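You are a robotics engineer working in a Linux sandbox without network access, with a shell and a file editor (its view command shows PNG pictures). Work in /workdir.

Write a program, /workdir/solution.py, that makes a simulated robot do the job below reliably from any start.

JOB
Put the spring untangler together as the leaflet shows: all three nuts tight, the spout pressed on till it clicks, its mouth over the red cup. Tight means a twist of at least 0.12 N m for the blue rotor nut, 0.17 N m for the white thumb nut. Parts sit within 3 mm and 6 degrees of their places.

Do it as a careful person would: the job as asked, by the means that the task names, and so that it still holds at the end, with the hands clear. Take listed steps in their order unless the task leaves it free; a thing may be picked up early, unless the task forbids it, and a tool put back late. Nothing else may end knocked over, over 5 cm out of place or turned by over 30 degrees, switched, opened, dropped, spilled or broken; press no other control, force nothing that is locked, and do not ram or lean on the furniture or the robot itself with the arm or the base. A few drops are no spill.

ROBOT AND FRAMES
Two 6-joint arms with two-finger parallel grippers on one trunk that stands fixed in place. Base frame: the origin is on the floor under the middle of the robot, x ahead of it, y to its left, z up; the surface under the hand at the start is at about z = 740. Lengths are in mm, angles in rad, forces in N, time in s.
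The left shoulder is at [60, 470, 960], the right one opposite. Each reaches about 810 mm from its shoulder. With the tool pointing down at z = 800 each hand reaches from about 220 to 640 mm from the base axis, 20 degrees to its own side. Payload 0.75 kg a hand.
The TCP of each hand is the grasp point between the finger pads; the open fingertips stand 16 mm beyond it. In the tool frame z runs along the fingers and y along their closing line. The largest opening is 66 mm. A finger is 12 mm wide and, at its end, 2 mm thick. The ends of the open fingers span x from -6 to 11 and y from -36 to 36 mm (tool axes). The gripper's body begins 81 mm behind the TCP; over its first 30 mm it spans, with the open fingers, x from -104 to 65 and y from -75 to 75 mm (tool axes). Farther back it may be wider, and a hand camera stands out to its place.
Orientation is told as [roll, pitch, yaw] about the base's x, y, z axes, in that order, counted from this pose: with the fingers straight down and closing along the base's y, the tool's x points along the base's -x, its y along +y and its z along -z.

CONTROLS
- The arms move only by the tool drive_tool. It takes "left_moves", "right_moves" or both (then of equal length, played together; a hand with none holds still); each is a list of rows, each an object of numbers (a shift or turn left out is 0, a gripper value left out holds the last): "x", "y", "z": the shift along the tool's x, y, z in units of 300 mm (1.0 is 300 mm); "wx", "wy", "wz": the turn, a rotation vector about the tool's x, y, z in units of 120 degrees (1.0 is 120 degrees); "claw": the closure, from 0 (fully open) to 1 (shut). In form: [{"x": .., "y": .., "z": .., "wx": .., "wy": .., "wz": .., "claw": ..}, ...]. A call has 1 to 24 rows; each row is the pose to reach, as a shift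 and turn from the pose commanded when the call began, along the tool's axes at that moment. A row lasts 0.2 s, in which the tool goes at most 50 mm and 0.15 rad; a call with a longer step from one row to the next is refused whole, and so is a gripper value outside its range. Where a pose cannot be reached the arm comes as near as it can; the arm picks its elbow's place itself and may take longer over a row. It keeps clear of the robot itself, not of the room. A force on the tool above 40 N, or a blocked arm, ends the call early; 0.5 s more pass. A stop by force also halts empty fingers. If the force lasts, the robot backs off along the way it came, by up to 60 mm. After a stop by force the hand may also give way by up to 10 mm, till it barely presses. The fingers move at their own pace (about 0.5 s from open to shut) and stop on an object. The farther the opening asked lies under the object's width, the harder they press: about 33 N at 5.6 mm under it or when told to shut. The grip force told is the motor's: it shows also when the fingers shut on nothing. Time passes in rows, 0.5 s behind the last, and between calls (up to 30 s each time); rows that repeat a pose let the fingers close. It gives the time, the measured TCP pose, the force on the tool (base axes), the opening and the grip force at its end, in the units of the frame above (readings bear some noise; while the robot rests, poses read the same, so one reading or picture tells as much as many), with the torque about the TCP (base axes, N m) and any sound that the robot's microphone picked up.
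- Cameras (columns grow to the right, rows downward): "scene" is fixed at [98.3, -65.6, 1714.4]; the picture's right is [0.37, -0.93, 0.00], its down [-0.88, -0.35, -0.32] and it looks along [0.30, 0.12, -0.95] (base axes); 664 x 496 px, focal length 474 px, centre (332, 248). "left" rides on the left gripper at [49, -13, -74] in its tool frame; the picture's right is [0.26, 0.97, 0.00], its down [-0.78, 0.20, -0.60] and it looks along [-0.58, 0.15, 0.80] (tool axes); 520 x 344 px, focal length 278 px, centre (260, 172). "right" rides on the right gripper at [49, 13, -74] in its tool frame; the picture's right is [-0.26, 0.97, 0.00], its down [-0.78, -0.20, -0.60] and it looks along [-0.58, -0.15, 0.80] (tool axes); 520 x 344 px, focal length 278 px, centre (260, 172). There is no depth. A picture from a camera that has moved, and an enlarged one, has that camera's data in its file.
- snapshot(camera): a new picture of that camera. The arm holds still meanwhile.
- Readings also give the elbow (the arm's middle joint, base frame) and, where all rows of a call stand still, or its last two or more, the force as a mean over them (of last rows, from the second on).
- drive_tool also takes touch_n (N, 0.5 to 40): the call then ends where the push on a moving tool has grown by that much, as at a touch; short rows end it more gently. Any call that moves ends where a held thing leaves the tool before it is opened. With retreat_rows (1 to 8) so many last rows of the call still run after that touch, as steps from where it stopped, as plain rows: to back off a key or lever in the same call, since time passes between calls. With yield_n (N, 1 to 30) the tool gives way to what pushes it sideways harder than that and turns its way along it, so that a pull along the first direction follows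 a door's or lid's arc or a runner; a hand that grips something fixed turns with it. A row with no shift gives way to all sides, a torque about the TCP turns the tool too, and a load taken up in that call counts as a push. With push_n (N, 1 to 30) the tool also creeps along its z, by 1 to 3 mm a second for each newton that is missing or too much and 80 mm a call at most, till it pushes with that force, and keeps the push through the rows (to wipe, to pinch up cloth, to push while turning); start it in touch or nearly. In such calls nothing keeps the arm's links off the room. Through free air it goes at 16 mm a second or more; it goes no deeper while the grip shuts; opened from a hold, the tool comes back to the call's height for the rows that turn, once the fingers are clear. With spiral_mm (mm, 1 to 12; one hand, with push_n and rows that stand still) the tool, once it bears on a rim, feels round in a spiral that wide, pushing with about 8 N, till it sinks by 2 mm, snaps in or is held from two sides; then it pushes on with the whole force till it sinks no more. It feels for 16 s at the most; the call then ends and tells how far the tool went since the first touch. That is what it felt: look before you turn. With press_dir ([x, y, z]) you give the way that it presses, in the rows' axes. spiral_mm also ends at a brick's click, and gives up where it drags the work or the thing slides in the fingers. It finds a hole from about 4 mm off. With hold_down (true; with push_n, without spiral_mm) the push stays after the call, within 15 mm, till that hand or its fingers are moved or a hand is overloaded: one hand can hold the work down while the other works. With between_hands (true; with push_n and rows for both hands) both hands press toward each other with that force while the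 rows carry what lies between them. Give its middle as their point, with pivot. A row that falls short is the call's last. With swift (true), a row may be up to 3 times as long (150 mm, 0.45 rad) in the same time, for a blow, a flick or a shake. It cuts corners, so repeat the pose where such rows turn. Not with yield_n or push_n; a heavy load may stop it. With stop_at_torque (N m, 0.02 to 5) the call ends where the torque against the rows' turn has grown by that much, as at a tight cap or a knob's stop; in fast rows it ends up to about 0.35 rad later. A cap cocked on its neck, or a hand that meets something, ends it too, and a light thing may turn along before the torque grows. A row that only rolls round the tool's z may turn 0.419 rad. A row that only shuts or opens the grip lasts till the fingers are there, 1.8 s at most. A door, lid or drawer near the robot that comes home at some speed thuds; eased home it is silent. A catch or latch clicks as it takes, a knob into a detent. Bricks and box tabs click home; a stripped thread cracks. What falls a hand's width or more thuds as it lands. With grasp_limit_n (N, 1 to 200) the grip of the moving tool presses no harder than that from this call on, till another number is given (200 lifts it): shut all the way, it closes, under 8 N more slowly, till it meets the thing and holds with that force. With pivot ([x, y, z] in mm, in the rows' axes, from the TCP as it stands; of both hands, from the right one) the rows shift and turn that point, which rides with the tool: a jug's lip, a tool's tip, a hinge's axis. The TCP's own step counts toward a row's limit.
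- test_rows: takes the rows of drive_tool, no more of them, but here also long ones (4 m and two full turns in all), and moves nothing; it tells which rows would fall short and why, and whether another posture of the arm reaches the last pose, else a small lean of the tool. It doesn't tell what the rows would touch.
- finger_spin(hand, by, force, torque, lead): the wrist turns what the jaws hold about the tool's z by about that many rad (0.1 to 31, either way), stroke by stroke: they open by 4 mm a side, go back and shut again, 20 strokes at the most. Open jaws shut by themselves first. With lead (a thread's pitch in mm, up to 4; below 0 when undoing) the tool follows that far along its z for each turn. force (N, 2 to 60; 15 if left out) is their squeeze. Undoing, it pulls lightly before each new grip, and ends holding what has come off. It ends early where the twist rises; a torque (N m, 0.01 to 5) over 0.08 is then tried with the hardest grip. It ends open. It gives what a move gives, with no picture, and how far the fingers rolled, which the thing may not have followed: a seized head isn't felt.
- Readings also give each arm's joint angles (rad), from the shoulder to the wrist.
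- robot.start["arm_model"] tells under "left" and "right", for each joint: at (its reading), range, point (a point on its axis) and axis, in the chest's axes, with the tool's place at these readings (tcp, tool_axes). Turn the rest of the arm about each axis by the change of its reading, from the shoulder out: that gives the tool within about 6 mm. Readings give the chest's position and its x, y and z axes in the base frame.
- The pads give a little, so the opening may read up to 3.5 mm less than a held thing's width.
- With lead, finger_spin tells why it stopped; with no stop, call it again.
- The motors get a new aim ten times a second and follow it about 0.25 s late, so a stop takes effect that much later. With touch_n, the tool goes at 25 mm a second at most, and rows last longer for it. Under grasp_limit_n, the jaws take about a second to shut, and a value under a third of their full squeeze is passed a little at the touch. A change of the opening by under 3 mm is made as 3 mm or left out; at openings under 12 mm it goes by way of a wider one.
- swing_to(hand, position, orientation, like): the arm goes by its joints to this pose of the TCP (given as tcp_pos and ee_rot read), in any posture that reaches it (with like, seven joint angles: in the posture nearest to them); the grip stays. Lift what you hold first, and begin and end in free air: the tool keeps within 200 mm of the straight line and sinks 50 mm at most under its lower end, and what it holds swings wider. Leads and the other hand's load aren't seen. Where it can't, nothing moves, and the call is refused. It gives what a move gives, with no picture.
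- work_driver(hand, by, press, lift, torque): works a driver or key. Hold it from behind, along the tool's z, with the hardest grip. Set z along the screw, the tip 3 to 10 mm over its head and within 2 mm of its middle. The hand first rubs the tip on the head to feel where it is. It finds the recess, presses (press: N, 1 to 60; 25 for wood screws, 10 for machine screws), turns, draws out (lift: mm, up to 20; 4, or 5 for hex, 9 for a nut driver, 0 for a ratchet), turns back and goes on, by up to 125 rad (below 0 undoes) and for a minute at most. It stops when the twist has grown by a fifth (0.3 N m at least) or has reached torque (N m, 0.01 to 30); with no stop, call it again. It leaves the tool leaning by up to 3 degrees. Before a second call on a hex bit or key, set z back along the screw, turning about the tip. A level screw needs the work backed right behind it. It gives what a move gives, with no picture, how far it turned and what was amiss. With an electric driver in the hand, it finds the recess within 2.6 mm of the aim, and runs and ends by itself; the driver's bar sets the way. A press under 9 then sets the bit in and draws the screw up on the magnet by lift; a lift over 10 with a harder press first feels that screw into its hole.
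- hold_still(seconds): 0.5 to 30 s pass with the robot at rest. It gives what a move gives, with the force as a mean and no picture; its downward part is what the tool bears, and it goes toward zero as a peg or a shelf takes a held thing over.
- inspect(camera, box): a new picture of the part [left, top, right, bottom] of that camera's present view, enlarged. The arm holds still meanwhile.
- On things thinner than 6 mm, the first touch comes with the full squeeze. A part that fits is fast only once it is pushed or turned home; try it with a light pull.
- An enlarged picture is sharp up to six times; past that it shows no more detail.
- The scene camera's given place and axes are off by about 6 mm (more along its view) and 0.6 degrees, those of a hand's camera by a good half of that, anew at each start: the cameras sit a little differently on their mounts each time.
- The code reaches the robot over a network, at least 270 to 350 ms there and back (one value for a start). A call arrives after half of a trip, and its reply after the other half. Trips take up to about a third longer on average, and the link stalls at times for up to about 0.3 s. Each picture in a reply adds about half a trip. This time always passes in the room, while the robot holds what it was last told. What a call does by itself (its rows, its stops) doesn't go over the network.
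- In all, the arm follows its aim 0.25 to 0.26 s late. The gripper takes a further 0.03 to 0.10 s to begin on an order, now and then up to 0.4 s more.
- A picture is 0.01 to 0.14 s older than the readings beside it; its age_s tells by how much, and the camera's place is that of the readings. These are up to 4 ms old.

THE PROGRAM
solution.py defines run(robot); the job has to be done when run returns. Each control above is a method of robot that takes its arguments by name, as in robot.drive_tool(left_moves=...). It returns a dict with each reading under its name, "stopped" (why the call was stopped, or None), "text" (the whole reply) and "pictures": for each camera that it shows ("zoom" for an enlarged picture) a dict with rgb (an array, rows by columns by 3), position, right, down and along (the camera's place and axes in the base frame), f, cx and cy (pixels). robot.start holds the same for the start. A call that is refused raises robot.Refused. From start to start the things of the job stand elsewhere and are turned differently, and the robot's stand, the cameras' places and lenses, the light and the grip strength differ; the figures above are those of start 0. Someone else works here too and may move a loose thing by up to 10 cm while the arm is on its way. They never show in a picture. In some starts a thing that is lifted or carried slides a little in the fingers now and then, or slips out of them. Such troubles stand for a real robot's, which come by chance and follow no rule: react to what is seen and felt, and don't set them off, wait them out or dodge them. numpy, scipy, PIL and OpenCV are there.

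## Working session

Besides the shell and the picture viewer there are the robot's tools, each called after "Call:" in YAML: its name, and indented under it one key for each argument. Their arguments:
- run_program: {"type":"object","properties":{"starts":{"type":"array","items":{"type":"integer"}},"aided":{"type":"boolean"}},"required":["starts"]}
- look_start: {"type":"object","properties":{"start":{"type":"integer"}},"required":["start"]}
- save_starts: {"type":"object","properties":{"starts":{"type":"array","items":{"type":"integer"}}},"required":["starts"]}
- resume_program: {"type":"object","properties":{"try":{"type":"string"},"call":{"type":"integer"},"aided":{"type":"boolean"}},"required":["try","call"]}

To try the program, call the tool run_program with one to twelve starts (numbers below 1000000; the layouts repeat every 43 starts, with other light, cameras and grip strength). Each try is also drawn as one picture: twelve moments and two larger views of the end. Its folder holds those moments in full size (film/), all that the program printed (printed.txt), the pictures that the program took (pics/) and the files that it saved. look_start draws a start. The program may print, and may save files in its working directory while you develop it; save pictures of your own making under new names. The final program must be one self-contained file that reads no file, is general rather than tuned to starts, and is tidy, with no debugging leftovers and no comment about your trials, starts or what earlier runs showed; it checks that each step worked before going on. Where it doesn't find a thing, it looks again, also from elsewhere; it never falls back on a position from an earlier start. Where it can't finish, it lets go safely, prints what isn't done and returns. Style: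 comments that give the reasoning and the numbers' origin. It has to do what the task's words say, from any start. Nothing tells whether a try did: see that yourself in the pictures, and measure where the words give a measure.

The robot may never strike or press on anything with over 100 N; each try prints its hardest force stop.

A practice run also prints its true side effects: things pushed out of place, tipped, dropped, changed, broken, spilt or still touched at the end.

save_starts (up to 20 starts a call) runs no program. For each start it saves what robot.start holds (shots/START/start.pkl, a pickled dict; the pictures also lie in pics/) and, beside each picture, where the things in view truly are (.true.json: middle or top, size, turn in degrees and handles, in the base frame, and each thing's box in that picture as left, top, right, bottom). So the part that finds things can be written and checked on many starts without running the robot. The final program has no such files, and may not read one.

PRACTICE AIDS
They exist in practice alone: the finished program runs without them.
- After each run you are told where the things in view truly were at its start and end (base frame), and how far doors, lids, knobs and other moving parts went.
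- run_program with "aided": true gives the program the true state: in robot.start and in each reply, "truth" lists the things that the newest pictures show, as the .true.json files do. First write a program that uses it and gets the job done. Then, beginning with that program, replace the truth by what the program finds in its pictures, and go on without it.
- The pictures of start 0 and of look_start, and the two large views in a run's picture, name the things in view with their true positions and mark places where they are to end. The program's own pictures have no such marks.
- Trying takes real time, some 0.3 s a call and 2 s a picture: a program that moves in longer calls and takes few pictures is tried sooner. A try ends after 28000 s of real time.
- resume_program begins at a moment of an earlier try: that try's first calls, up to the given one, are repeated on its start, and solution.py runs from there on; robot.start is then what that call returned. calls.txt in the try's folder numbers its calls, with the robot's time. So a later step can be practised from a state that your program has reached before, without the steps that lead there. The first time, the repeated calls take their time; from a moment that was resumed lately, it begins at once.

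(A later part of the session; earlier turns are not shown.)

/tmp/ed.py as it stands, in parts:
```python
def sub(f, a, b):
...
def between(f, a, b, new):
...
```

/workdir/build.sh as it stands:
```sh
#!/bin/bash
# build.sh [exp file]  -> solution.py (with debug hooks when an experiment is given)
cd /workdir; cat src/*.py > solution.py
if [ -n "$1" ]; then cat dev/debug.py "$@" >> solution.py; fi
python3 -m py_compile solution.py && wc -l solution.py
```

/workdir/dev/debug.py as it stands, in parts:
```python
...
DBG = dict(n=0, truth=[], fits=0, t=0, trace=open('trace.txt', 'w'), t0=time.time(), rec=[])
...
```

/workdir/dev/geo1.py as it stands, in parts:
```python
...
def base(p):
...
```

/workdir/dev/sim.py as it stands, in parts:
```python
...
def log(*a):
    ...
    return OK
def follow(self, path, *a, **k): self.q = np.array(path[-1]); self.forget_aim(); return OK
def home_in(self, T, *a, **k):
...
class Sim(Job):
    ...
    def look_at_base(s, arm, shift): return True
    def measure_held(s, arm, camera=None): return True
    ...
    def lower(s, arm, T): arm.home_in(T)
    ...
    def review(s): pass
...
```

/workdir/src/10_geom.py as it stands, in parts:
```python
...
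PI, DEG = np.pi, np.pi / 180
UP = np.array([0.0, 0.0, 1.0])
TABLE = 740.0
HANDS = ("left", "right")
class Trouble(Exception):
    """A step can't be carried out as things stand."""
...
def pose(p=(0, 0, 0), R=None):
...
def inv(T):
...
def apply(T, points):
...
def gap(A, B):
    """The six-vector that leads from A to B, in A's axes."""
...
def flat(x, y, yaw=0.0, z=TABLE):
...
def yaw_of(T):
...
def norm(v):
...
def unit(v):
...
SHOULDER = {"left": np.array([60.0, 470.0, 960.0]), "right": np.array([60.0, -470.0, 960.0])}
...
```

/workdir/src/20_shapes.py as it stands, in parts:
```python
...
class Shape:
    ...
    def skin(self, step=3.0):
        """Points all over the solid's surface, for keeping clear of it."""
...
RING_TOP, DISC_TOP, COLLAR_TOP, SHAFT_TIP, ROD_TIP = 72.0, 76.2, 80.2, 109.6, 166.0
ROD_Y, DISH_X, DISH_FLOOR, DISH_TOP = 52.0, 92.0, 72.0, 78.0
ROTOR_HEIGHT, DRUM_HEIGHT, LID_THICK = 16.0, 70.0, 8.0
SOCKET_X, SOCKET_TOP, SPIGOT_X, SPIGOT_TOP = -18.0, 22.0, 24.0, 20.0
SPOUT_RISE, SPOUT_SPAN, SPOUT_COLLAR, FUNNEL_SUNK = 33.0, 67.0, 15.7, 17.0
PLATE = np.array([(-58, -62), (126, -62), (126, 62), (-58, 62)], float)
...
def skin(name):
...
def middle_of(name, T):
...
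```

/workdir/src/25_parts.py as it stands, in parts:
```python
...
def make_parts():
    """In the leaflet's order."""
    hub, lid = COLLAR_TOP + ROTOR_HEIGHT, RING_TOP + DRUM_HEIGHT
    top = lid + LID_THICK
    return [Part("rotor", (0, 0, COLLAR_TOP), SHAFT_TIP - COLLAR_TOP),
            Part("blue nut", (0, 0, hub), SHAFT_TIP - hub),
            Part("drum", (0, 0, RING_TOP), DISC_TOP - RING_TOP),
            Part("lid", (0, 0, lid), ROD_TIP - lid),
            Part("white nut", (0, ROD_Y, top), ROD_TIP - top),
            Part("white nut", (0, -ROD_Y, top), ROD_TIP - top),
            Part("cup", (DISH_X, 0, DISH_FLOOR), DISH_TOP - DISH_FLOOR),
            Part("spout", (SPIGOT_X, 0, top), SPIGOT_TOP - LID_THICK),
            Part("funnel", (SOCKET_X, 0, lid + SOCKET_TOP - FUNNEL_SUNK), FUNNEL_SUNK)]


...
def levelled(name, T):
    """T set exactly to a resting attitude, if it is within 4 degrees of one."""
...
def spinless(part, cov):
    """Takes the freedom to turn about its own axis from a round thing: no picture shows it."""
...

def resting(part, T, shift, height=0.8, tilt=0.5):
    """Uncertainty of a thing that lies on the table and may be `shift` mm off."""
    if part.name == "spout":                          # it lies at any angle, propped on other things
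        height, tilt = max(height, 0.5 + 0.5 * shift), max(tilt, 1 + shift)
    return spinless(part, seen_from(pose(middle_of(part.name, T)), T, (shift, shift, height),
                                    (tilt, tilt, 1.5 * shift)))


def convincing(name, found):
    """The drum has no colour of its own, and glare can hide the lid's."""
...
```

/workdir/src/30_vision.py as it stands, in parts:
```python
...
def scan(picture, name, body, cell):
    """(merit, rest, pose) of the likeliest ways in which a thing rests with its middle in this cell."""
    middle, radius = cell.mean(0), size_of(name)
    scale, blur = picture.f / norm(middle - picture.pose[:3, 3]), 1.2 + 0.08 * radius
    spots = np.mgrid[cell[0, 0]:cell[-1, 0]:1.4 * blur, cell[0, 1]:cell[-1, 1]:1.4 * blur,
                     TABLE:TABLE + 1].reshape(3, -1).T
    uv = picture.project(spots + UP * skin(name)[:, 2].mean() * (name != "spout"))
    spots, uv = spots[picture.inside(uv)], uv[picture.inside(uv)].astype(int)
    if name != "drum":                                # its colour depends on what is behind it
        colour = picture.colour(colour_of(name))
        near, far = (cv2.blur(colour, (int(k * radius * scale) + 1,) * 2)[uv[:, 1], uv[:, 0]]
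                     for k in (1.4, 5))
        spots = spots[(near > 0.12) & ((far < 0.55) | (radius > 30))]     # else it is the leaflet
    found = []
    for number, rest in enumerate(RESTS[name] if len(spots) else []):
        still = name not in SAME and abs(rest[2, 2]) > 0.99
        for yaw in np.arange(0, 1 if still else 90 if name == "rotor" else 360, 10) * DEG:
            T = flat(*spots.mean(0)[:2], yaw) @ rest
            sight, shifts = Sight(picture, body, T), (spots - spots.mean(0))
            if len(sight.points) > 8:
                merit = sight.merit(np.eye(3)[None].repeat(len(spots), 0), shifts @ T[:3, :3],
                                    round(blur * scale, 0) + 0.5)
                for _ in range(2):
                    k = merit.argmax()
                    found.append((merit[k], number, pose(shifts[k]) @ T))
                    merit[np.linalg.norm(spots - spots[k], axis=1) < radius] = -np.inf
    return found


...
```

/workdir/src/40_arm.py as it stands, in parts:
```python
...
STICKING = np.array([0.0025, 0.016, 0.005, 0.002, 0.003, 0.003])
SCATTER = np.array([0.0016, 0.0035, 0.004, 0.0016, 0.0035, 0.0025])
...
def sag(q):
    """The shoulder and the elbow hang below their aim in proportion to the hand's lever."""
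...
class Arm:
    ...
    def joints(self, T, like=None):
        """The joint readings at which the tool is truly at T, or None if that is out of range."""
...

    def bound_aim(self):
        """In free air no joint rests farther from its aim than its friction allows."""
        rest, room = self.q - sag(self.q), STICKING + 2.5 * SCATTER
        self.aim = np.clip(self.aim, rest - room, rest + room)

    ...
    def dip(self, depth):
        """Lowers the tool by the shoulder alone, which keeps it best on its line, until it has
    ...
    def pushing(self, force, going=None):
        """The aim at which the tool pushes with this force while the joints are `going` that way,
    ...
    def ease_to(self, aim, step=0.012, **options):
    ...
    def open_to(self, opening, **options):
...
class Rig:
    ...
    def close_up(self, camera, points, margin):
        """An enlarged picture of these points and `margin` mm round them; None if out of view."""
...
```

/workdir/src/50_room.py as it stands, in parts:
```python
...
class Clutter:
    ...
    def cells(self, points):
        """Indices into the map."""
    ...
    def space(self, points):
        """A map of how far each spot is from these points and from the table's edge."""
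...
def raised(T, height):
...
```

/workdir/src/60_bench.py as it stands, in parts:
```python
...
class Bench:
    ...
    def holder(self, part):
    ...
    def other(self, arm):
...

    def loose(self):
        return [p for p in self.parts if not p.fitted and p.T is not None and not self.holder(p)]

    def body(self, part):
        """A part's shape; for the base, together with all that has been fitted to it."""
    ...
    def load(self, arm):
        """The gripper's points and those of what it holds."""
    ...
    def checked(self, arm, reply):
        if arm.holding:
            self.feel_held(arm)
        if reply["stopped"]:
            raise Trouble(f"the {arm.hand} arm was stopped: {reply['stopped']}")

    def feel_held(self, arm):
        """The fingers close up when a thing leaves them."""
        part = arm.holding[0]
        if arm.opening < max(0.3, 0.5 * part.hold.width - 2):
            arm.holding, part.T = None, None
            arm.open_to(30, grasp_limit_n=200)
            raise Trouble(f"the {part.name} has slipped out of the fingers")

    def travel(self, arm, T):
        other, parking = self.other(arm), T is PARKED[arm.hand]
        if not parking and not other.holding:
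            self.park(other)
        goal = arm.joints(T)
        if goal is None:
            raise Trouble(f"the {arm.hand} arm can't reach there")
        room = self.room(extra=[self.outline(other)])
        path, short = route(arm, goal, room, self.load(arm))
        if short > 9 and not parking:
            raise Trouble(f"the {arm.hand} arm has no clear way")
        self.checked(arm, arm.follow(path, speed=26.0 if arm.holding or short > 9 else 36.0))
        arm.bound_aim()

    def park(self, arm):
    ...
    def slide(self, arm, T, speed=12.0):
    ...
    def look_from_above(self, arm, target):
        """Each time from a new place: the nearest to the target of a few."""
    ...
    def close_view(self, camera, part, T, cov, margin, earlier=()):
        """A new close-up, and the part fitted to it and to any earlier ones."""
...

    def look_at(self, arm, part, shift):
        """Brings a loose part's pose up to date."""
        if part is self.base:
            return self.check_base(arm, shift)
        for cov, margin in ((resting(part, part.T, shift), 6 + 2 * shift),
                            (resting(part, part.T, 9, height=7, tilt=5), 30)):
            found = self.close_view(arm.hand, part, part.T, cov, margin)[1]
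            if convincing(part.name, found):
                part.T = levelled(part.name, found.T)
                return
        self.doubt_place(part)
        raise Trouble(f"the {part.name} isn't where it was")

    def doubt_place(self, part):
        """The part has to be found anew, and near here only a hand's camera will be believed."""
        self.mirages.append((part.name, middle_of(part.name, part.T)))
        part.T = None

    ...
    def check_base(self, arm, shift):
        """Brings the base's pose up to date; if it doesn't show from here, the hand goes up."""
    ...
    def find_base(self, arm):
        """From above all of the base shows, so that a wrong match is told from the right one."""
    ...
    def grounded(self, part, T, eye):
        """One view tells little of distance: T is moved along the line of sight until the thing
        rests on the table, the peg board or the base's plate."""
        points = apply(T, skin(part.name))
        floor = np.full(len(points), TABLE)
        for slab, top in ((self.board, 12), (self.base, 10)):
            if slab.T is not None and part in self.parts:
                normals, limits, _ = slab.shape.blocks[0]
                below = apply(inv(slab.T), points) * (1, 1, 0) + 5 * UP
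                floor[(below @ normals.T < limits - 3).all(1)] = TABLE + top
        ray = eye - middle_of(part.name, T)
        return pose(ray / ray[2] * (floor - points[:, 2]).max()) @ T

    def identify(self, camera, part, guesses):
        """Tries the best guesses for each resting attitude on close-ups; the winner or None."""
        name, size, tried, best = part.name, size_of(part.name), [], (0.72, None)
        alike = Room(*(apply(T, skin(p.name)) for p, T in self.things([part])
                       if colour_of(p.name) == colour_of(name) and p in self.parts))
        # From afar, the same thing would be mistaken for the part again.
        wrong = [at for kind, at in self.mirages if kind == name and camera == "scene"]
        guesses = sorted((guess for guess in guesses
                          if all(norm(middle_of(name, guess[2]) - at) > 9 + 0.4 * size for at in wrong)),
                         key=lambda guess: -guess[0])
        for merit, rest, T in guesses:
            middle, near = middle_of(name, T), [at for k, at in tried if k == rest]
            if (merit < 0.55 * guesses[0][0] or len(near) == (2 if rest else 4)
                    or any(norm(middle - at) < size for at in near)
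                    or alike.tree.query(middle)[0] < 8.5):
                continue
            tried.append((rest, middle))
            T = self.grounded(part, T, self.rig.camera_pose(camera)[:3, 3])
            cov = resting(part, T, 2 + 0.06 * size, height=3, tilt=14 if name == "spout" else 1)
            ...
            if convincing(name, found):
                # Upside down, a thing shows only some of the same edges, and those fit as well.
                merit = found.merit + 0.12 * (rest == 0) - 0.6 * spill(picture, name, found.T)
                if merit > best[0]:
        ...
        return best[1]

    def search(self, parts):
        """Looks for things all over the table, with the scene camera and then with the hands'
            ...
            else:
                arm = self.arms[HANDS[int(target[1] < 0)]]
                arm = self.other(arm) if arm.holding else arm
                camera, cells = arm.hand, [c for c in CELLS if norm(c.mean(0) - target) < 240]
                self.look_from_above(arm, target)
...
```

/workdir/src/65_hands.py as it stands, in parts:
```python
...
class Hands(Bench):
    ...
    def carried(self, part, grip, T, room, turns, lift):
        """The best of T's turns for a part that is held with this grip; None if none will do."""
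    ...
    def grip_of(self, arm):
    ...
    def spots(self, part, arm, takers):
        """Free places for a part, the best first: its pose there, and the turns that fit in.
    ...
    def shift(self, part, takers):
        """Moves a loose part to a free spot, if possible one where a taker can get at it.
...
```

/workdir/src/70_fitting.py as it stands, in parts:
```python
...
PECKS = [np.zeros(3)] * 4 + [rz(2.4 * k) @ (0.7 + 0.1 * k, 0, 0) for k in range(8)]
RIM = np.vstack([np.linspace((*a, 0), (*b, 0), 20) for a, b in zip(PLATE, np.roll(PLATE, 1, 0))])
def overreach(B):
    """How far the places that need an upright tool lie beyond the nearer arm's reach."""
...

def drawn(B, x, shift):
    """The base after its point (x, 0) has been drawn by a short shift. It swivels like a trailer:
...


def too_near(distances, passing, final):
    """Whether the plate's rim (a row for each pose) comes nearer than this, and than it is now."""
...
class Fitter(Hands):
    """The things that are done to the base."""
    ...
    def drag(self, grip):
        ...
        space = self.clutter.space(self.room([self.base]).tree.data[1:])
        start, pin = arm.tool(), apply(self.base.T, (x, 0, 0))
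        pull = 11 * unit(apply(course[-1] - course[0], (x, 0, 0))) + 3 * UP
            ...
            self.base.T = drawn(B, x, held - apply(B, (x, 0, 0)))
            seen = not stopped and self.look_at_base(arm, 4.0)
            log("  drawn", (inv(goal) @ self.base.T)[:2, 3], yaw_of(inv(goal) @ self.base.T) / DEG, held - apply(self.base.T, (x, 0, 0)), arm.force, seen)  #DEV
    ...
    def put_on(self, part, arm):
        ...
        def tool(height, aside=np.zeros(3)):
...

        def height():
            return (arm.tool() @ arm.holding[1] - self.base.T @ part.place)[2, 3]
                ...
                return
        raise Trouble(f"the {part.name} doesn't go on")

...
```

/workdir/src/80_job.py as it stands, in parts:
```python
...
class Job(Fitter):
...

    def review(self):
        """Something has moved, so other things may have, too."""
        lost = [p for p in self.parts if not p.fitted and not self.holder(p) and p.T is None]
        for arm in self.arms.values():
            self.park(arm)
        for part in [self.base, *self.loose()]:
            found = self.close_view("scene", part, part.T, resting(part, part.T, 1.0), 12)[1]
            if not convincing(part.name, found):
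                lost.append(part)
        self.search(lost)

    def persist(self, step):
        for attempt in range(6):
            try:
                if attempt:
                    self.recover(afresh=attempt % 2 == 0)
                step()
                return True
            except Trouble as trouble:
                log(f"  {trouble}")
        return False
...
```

```bash
cd /workdir && cat dev/ed.py && cat > /tmp/e1.py <<'E'
exec(open('/workdir/dev/ed.py').read())
# ---- arms
between('40_arm.py', '    def bound_aim(self):', '    def follow(self', '''    def correct_aim(self, path):
        """After a move through free air. A joint that has just moved lands within its scatter of
        where it was sent, and none rests farther from its aim than its friction allows. What goes
        beyond that shows that the aim isn't where it is believed to be."""
        miss = (self.q - path[-1]) * (abs(path[-1] - path[-5:][0]) > 0.01)
        rest, room = self.q - sag(self.q), STICKING + 2.5 * SCATTER
        self.aim = np.clip(self.aim + miss - 0.6 * miss.clip(-0.008, 0.008), rest - room, rest + room)

''')
sub('60_bench.py', 'arm.bound_aim()', 'arm.correct_aim(path)')
sub('60_bench.py', '''            self.feel_held(arm)
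        if reply["stopped"]:''', '''            self.feel_held(arm, "left the tool" in (reply["stopped"] or ""))
        if reply["stopped"]:''')
sub('60_bench.py', 'def feel_held(self, arm):', 'def feel_held(self, arm, gone=False):')
sub('60_bench.py', 'if arm.opening < max(0.3, 0.5 * part.hold.width - 2):', 'if gone or arm.opening < max(0.3, 0.5 * part.hold.width - 2):')
# ---- looking
sub('60_bench.py', '''    def loose(self):''', '''    def watcher(self, point):
        """The arm that is to look at a point: the nearer one, unless its view is blocked."""
        return min(self.arms.values(),
                   key=lambda arm: (bool(arm.holding), norm(point - SHOULDER[arm.hand])))

    def loose(self):''')
between('60_bench.py', '    def look_at(self, arm, part, shift):', '    def doubt_place', '''    def update(self, arm, part, shift):
        """Brings a loose part's pose up to date; tells whether it showed."""
        for cov, margin in ((resting(part, part.T, shift), 6 + 2 * shift),
                            (resting(part, part.T, 9, height=7, tilt=5), 30)):
            found = self.close_view(arm.hand, part, part.T, cov, margin)[1]
            if convincing(part.name, found):
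                part.T = levelled(part.name, found.T)
                return True
        return False

    def look_at(self, arm, part, shift):
        if part is self.base:
            self.check_base(arm, shift)
        elif not self.update(arm, part, shift):
            self.doubt_place(part)
            raise Trouble(f"the {part.name} isn't where it was")

''')
sub('60_bench.py', '''                arm = self.arms[HANDS[int(target[1] < 0)]]
                arm = self.other(arm) if arm.holding else arm
''', '''                arm = self.watcher(target)
''')
sub('60_bench.py', '''        points = apply(T, skin(part.name))
        floor =''', '''        if perched(part.name, T):
            return T
        points = apply(T, skin(part.name))
        floor =''')
sub('60_bench.py', 'merit = found.merit + 0.12 * (rest == 0)', 'merit = found.merit + 0.12 * (rest <= 0)')
sub('60_bench.py', '''    def search(self, parts):''', '''    def search_on_top(self, part):
        """Looks for a dropped part on the untangler: about its own place, or lying on the lid."""
        arm, guesses = self.watcher(self.base.T[:3, 3]), []
        self.find_base(arm)
        if any(p.fitted and p.name == "lid" for p in self.parts):
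            cell = apply(self.base.T, LID_TOP * UP) + [*product((-50, 50), (-50, 50), [0])]
            picture = self.rig.close_up(arm.hand, cell, 40)
            guesses = scan(picture, part.name, self.body(part), cell) if picture else []
        guesses.append((max([0.3] + [merit for merit, *_ in guesses]), -1,
                        raised(self.base.T @ part.place, min(part.entry / 2, 6))))
        part.T = self.identify(arm.hand, part, guesses)
        return part.T is not None

    def search(self, parts):''')
sub('30_vision.py', 'TABLE:TABLE + 1].reshape', 'middle[2]:middle[2] + 0.5].reshape')
sub('30_vision.py', 'T = flat(*spots.mean(0)[:2], yaw) @ rest', 'T = flat(*spots.mean(0)[:2], yaw, middle[2]) @ rest')
sub('20_shapes.py', 'SOCKET_X, SOCKET_TOP, SPIGOT_X', 'LID_TOP = RING_TOP + DRUM_HEIGHT + LID_THICK\nSOCKET_X, SOCKET_TOP, SPIGOT_X')
sub('25_parts.py', '    top = lid + LID_THICK\n', '')
for a in ('ROD_Y, top), ROD_TIP - top)', '-ROD_Y, top), ROD_TIP - top)', '(SPIGOT_X, 0, top)'):
    s = open('/workdir/src/25_parts.py').read(); open('/workdir/src/25_parts.py', 'w').write(s.replace(a, a.replace('top', 'LID_TOP')))
between('25_parts.py', 'def resting(part', '    return spinless(part, seen_from', '''def perched(name, T):
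    """Whether a thing is up on the untangler rather than down on the table."""
    return apply(T, skin(name))[:, 2].min() > TABLE + 40


def resting(part, T, shift, height=0.8, tilt=0.5):
    """Uncertainty of a thing that lies about and may be `shift` mm off."""
    if perched(part.name, T):
        height, tilt = max(height, 1 + shift), max(tilt, 2 + 2 * shift)
    if part.name == "spout":                          # it lies at any angle, propped on other things
        height, tilt = max(height, 0.5 + 0.5 * shift), max(tilt, 1 + shift)
''')
between('80_job.py', '    def review(self):', '    def persist', '''    def review(self):
        """Something has moved, so other things may have, too."""
        lost = [p for p in self.parts if not p.fitted and not self.holder(p) and p.T is None]
        for arm in self.arms.values():
            self.park(arm)
        unseen = [p for p in (self.base, *self.loose()) if not convincing(
            p.name, self.close_view("scene", p, p.T, resting(p, p.T, 1.0), 12)[1])]
        for part in unseen:                           # it may only be hidden from the scene camera
            arm = self.watcher(part.T[:3, 3])
            if part is self.base:
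                self.find_base(arm)
            else:
                self.look_from_above(arm, middle_of(part.name, part.T))
                lost += [part] * (not self.update(arm, part, 3.0))
        due = next((p for p in self.parts if not p.fitted), None)
        if due in lost and overreach(self.base.T) < 0 and self.search_on_top(due):
            lost.remove(due)
        self.search(lost)

''')
# ---- drag
between('70_fitting.py', 'def drawn(B, x, shift):', 'def too_near', '''def drawn(B, x, shift, swerve=0.0):
    """The base after its point (x, 0) has been drawn by a short shift. It swivels like a trailer:
    its friction centres on the plate's middle and resists turning as if it acted 100 mm from
    there, or about twice as far where the pads' friction on the wide dish adds to it."""
    lever = (x - PLATE[:, 0].mean()) * B[:3, 0]
    yaw = yaw_of(B) + swerve + np.cross(lever, shift)[2] / (lever @ lever + (100 + x) ** 2)
    return flat(*(apply(B, (x, 0, 0)) + shift)[:2], yaw, B[2, 3]) @ pose((-x, 0, 0))


''')
between('70_fitting.py', '        start, pin = arm.tool(), apply(self.base.T', '            seen = not stopped', '''        start, pin, trim = arm.tool(), apply(self.base.T, (x, 0, 0)), np.zeros(3)
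        pull = 11 * unit(apply(course[-1] - course[0], (x, 0, 0))) + 3 * UP
        for goal in course[1:]:
            B, target = self.base.T, apply(goal, (x, 0, 0))
            # With each step it swivels by up to 5 degrees more or less than foreseen.
            ahead = [drawn(B, x, t * (target - apply(B, (x, 0, 0))), t * swerve * DEG)
                     for swerve, t in product((-5, 5), (0.5, 1))]
            rims = np.array([apply(A, RIM) for A in (B, *ahead)])
            q = arm.joints(pose((target - pin + trim) * (1, 1, 0)) @ start, arm.q)
            if q is None or goal is not course[1] and too_near(space[self.clutter.cells(rims)], 3, 3):
                break
            lead = arm.pushing(pull, q - arm.q) - arm.q + sag(arm.q)
            stopped = arm.ease_to(q - sag(q) + lead)["stopped"]
            held = pin + (arm.tool() - start)[:3, 3]
            trim = np.clip(trim + 0.7 * (target - held), -12, 12)      # the soft arm gives way
            self.base.T = drawn(B, x, held - apply(B, (x, 0, 0)))
''')
# ---- put on
between('70_fitting.py', '        def height():', '        raise Trouble(f"the {part.name} doesn\'t go on")', '''        def off():
            return gap(self.base.T @ part.place, arm.tool() @ arm.holding[1])
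        self.travel(arm, tool(part.hover))
        if not self.look_at_base(arm, 1.0):
            self.find_base(arm)
            self.travel(arm, tool(part.hover))
        self.measure_held(arm)
        rest, inside, self.rig.clicked = part.entry, 0, False
        for k, aside in enumerate(PECKS):
            self.slide(arm, tool(rest + 6), speed=6.0)
            if k % 3 == 0:
                self.measure_held(arm)
                self.look_at_base(arm, 1.0)
            arm.home_in(tool(rest + 2.5, aside), arm.holding[1][:3, 3], across=0.5, height=1.5,
                        degrees=1.2, tries=10)
            if arm.dip(off()[2] - max(rest - 3, depth + 1)):
                self.lower(arm, tool(depth))
                self.measure_held(arm)                # it may have given way in the fingers
            straight = norm(off()[:2]) < 3.5 and norm(off()[3:5]) < 6 * DEG
            rest = min(off()[2], part.entry + 2) if straight else part.entry
            log("  peck", k, off() / ([1] * 3 + [DEG] * 3))  #DEV
            # Heights are measured to about 2 mm, so one that keeps coming up gets more leeway.
            if self.rig.clicked or straight and rest < depth + 2.2 + min(inside, 2):
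                return
            inside += rest < part.entry - 4
''')
E
python3 /tmp/e1.py && grep -n "LID_TOP\|, top" src/25_parts.py && grep -n "def flat" -A3 src/10_geom.py && cat dev/full.py && cat dev/sim.py | head -120
```

```text
def sub(f, a, b):
    s = open('/workdir/src/' + f).read(); assert s.count(a) == 1, (f, a, s.count(a)); open('/workdir/src/' + f, 'w').write(s.replace(a, b))
def between(f, a, b, new):
    s = open('/workdir/src/' + f).read(); assert s.count(a) == 1, (f, a); i = s.index(a); j = s.index(b, i + 1) if b else len(s)
    open('/workdir/src/' + f, 'w').write(s[:i] + new + s[j:])
94:            Part("white nut", (0, ROD_Y, LID_TOP), ROD_TIP - LID_TOP),
95:            Part("white nut", (0, -ROD_Y, LID_TOP), ROD_TIP - LID_TOP),
97:            Part("spout", (SPIGOT_X, 0, LID_TOP), SPIGOT_TOP - LID_THICK),
96:def flat(x, y, yaw=0.0, z=TABLE):
97-    return pose((x, y, z), rz(yaw))
98-
99-
def check_truth(job):
    """Compares the believed poses of the loose parts with the truth."""
    ts = [t for t in DBG['truth'] if t['name'] in NAMES]
    b = [t for t in ts if NAMES[t['name']] == 'base']
    if not b or job.base.T is None: return
    E = job.base.T @ inv(true_pose(b[0])); out = []
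    for p in job.loose() + [job.board] * (job.board.T is not None):
        c = [apply(E, t['centre']) for t in ts if NAMES[t['name']] == p.name]
        if c: out.append('%s %.0f/%.0f' % (p.name, min(norm(x - middle_of(p.name, p.T)) for x in c), tilt_of(p.T) / DEG))
    log('   off/tilt:', ', '.join(out))
def go_on(job, first, last=99):
    steps = job.steps(); k = first
    try:
        while k < min(len(steps), last):
            job.next_step = k; checkpoint(job); log('STEP', k, steps[k][0])
            if not job.persist(steps[k][1]): break
            if k == 1: draw_map(job, 'map.png'); check_truth(job)
            k += 1
        job.leave()
    except Exception:
        log(traceback.format_exc()[-1500:])
    log('END at step', k, 'of', len(steps)); finish()
def run(robot):
    cfg = eval(open('/workdir/dev/cfg.py').read())
    if cfg.get('resume'):
        job = restore(robot, *cfg['resume']); go_on(job, job.next_step, cfg.get('last', 99))
    else: go_on(Job(robot), 0, cfg.get('last', 99))
# sim.py [-v] ids... : kinematic dry run. id = start + 100*variant (variant 0 = the real layout)
import os, sys, json, glob
os.makedirs('/tmp/h', exist_ok=True); os.chdir('/tmp/h')
for f in sorted(glob.glob('/workdir/src/*.py')) + ['/workdir/dev/debug.py']: exec(compile(open(f).read(), f, 'exec'))
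V = '-v' in sys.argv; LOG = []
def log(*a):
    LOG.append(' '.join(map(str, a)))
    if V and not LOG[-1].startswith(('  peck', '  seat', '  stroke')): print(LOG[-1], flush=True)
def tr(*a): pass
OK = dict(stopped=None, text='')
def play(self, aims, claw=None, **k):
    self.aim = aims[-1]; self.q = self.aim + sag(self.aim + sag(self.aim))
    if claw is not None: self.opening = WIDEST * (1 - claw)
    return OK
def follow(self, path, *a, **k): self.q = np.array(path[-1]); self.forget_aim(); return OK
def home_in(self, T, *a, **k):
    q = self.joints(T, self.q)
    if q is None: log('  home_in out of range'); return False
    self.q = q; self.forget_aim(); return True
Arm.play, Arm.follow, Arm.home_in = play, follow, home_in
Arm.dip = lambda s, d: s.home_in(raised(s.tool(), -d))
Rig.snapshot = lambda s, c: None
Clutter.carve = lambda s, p: None
_init = Room.__init__
def init(self, *clouds):
    _init(self, *clouds); P = self.tree.data[1:]; self.low = (P.min(0) if len(P) else np.zeros(3)) - 42
    I = ((P - self.low) / 13).astype(int); g = np.zeros((I.max(0) if len(P) else np.zeros(3, int)) + 5, np.uint8); g[tuple(I.T)] = 1; self.g = ndimage.maximum_filter(g, 5); self.top = np.array(g.shape) - 1
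def clearance(self, T, cloud, most=20.0):
    P = apply(T, cloud[:, :3]); r = cloud[:, 3]
    if most <= 20:
        I = np.minimum(np.maximum(((P - self.low) / 13).astype(int), 0), self.top); k = self.g[I[:, 0], I[:, 1], I[:, 2]] > 0; P, r = P[k], r[k]
        if not len(P): return most
        most = min(most, float((self.tree.query(P[::16], distance_upper_bound=most + 6)[0] - r[::16]).min()))
    return min(float((self.tree.query(P, distance_upper_bound=max(most, -5) + 6)[0] - r).min()), most)
Room.__init__, Room.clearance = init, clearance
_points = Clutter.points
def points(self):
    if 'memo' not in self.__dict__: self.memo = _points(self)
    return self.memo
Clutter.points = points
_inland = Clutter.inland
def inland(self):
    if 'memo2' not in self.__dict__: self.memo2 = _inland(self)
    return self.memo2
Clutter.inland = inland
RNG = np.random.default_rng(0)
class Sim(Job):
    def look_at(s, arm, part, shift): pass
    def look_at_base(s, arm, shift): return True
    def measure_held(s, arm, camera=None): return True
    def seat(s, part, *a, **k): return np.r_[0, 0, max(part.height, 0), 0, 0, 0]
    def close(s, arm, part, hold): arm.opening = hold.width
    def lower(s, arm, T): arm.home_in(T)
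    def press_home(s, part, arm): part.tight = True
    def review(s): pass
    def size_up(s, arm, part): s.slide(arm, pose(ASIDE * s.other(arm).tool()[:3, 2]) @ arm.tool())
    def search(s, parts): return parts
    def set_down(s, arm, T): Job.set_down(s, arm, pose((*RNG.normal(size=2) * 1.5, 0)) @ T)
    def screw(s, part, stop_short=0.0):
        arm = s.take_nut(part); a, b = s.stroke(part, arm); s.back_off(arm); part.height = stop_short
        if abs(a - b) < 1.2: log('  SHORT STROKE', part.name, abs(a - b))
    def drag(s, grip):
        s.reach_for(s.base, grip); x = grip.hold.contact[0]
        B = s.course[-1] @ pose((x, 0, 0)) @ flat(*RNG.normal(size=2) * 3, RNG.normal() * (0.03 + 0.0006 * x), 0) @ pose((-x, 0, 0))
        grip.arm.home_in(pose(apply(B - s.base.T, (x, 0, 0))) @ grip.arm.tool()); s.base.T = B; s.back_off(grip.arm); s.find_base(grip.arm)
        log('  by the', 'dish' if x else 'shaft')
def vary(job, rng):
    parts = [job.base] + job.parts; olds = [p.T for p in parts]
    for p in parts: p.T = None
    for p, T in zip(parts, olds):
        space = np.minimum(job.clutter.space(job.room().tree.data[1:]), job.clutter.depth(job.clutter.levels > 0))
        tree = cKDTree(job.room().tree.data[:, :2]); m = middle_of(p.name, T); free = job.clutter.depth(job.clutter.levels > 0)
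        for k in range(3000):
            xy = m[:2] + rng.uniform(-1, 1, 2) * (35 if p is job.base else 60 + k / 20)
            if p is not job.base and (rng.random() < 0.15 or 'nut' in p.name): xy = rng.uniform((220, -230), (620, 300))
            A = flat(*xy, rng.uniform(-PI, PI)) @ RESTS[p.name][rng.integers(2) * (p.name == 'spout')]
            P = apply(A, skin(p.name)[::3])
            if xy[0] < 620 and free[job.clutter.cells(P)].min() > 4 and tree.query(P[:, :2])[0].min() > 8 and (p.name != 'base' or True):
                inside = [q for q in parts if q.T is not None and norm((middle_of(q.name, q.T) - middle_of(p.name, A))[:2]) < 42]
                if not inside: break
        p.T = A
def one(i):
    del LOG[:]; t0 = time.time(); DBG['robot'] = None
    job = _U(open('/workdir/dev/lay/%d.pkl' % (i % 100), 'rb')).load(); job.__class__ = Sim
    job.__dict__.update(course=[], doubts=set(), mirages=[]); job.rig.clicked = False; [setattr(p, 'came_from', None) for p in job.parts]
    if i >= 100: vary(job, np.random.default_rng(i))
    if V: draw_map(job, '/tmp/h/m0.png')
    done = True
    try:
        for k, (title, step) in enumerate(job.steps()[2:]):
            if V: print(title)
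            for attempt in range(3):
                try:
                    if attempt: job.recover(afresh=attempt % 2 == 0)
                    step(); break
                except Trouble as t: log('  TROUBLE', t)
            else: done = False; break
            if V and k == 0: draw_map(job, '/tmp/h/m1.png')
    except Exception: done = False; log('  TROUBLE', traceback.format_exc()[-700:])
    if V:
        draw_map(job, '/tmp/h/m2.png'); cv2.imwrite('/workdir/pics/a.png', np.hstack([cv2.resize(cv2.imread('/tmp/h/m%d.png' % k)[:, 100:860], None, fx=.6, fy=.6, interpolation=cv2.INTER_AREA) for k in range(3)]))
    moves = [l.split('moving the ')[1].split(' with')[0].replace('white nut', 'wn').replace('blue nut', 'bn') for l in LOG if 'moving the' in l]
    drags = [l.split('by ')[1].replace(' mm with the', '').replace(' hand', '').replace('.', '') for l in LOG if 'drawing' in l or 'by the' in l]
    odd = list(dict.fromkeys(l.strip() for l in LOG if 'TROUBLE' in l or 'SHORT' in l or 'range' in l))
    return done, len(moves), '%d %s %.0fs %s | %s %s' % (i, 'ok' if done else 'FAIL', time.time() - t0, ' '.join(drags), ','.join(moves), ' ; '.join(odd))
if __name__ == '__main__':
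    from multiprocessing import Pool
    cv2.setNumThreads(1); [usable_holds(n) for n in HOLDS]
    ids = [j for a in sys.argv[1:] if a[0] != '-' for j in (range(int(a.split('-')[0]), int(a.split('-')[1]) + 1) if '-' in a else [int(a)])]
    out = []
    for r in (map(one, ids) if len(ids) == 1 else Pool(2).imap(one, ids)):
        out.append(r)
        if '-q' not in sys.argv or 'TROUBLE' in r[2] or 'SHORT' in r[2]: print(r[2], flush=True)
    print('ok', sum(r[0] for r in out), 'of', len(out), 'moves %.1f' % np.mean([r[1] for r in out]))
```

```bash
cd /workdir && cat > /tmp/e2.py <<'E'
exec(open('/workdir/dev/ed.py').read())
between('25_parts.py', '    if perched(part.name, T):\n        height, tilt = max(height, 1 + shift)', '    return spinless(part, seen_from', '''    if part.name == "spout":                          # it lies at any angle, propped on other things
        height, tilt = max(height, 0.5 + 0.5 * shift), max(tilt, 1 + shift)
    elif perched(part.name, T):
        height, tilt = max(height, 1 + shift), max(tilt, 2 + 2 * shift)
''')
s=open('/workdir/dev/full.py').read()
s=s.replace('''    if cfg.get('resume'):''','''    for n, drops in cfg.get('drops', {}).items():
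        if cfg.get('resume') or norm(np.subtract(pickle.load(open('/workdir/shots/%d/start.pkl' % n, 'rb'))['left_tcp_pos'], robot.start['left_tcp_pos'])) < 0.5: DBG['drops'] = dict(drops)
    if cfg.get('resume'):''')
s+='''_put_on = Fitter.put_on
def put_on(self, part, arm):
    if part.name in DBG.get('drops', {}):
        T = self.carried(part, self.grip_of(arm), self.base.T @ part.place, self.room(), part.turns, part.hover)
        at = self.base.T[:3, :3] @ DBG['drops'].pop(part.name)
        self.travel(arm, pose(at * (1, 1, 0)) @ raised(T, part.hover) @ inv(arm.holding[1]))
        self.slide(arm, pose(at) @ raised(T, part.hover) @ inv(arm.holding[1]))
        log('  TEST DROP', part.name); arm.open_to(part.hold.opening, grasp_limit_n=200); self.feel_held(arm, True)
    _put_on(self, part, arm)
Fitter.put_on = put_on
'''
open('/workdir/dev/full.py','w').write(s)
E
python3 /tmp/e2.py; ls shots | tr '\n' ' '; export OMP_NUM_THREADS=1 OPENBLAS_NUM_THREADS=1; timeout 560 python3 dev/sim.py 0-17
```

```text
0 1 10 11 12 13 14 15 16 17 18 19 2 3 4 5 6 7 8 9 0 ok 17s [-56  42] left the shaft | drum,bn,wn 
1 ok 23s [-105   93] left the shaft | bn,drum,lid,wn,wn 
2 ok 21s [-66  61] left the shaft | lid,wn,spout 
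3 ok 25s [-94 130] left the shaft | spout,rotor,lid,bn,lid,wn,wn 
4 ok 21s [-47  77] left the shaft | rotor,spout,bn,wn 
5 ok 17s [-46  65] left the shaft | wn,wn 
6 ok 20s [-156   55] left the dish | rotor,spout,wn,wn 
7 ok 20s [-121  131] left the dish | rotor,lid,cup 
8 ok 23s [-82  57] left the dish | lid,wn,spout,rotor,wn 
9 ok 22s [-78  62] left the shaft | lid,bn,funnel 
10 ok 22s [-106  106] left the shaft | bn,drum,lid,wn,wn home_in out of range
11 ok 30s [-111  -67] right the shaft | spout,rotor,bn,wn,spout,wn,funnel 
12 ok 21s [-98  76] left the dish | rotor,lid,bn 
13 ok 28s [-161  119] left the shaft | rotor,bn,lid,wn,funnel,wn 
14 ok 21s [-76 141] left the shaft | drum,lid,wn,wn,spout 
15 ok 32s [-76 141] left the shaft | lid,rotor,bn,wn,wn,spout 
16 ok 19s [-137 -115] right the dish | spout,funnel TROUBLE the left arm has no clear way
17 ok 21s [-82 114] left the dish | rotor,lid,bn 
ok 18 of 18 moves 4.2
```

```bash
cd /workdir && export OMP_NUM_THREADS=1 OPENBLAS_NUM_THREADS=1; python3 dev/sim.py -v 16; python3 dev/sim.py -v 10 | grep -B3 -A2 range
```

```text
draw the base into reach
  moving the spout with the right hand
  moving the funnel with the right hand
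  drawing the base by [-137. -115.] mm with the right hand
  by the dish
put the rotor on
screw the blue nut tight
put the drum on
put the lid on
run the first white nut down
screw the second white nut tight
screw the first white nut tight
put the cup in its dish
press the spout on
  passing the spout to the right hand
put the funnel in its socket
look the work over
16 ok 17s [-137 -115] right the dish | spout,funnel 
ok 1 of 1 moves 2.0
```

View /workdir/pics/a.png

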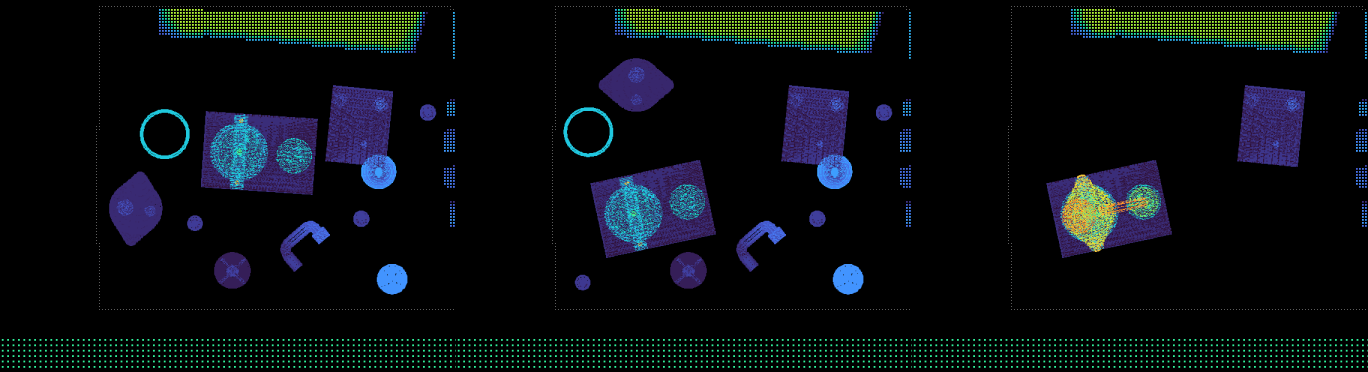

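```bash
cd /workdir && cat > dev/cfg.py <<'E'
dict(drops={4:{'cup':(5,3,-8),'funnel':(0,0,0)}, 5:{'white nut':(5,-22,-12),'spout':(0,0,-8)}, 8:{'rotor':(0,0,-5),'blue nut':(0,0,-5),'drum':(4,0,-30),'lid':(0,0,0)},
 9:{'spout':(-10,20,0),'cup':(30,0,0)}, 12:{'funnel':(12,10,0)}, 16:{'lid':(8,5,0),'white nut':(0,0,-5)}})
E
./build.sh dev/full.py && python3 -c "
import pickle,numpy as np
P={n:pickle.load(open('shots/%d/start.pkl'%n,'rb'))['left_tcp_pos'] for n in range(20)}
print([(a,b) for a in P for b in P if a<b and np.linalg.norm(np.subtract(P[a],P[b]))<2])
import solution"
```

```text
2916 solution.py
[]
```

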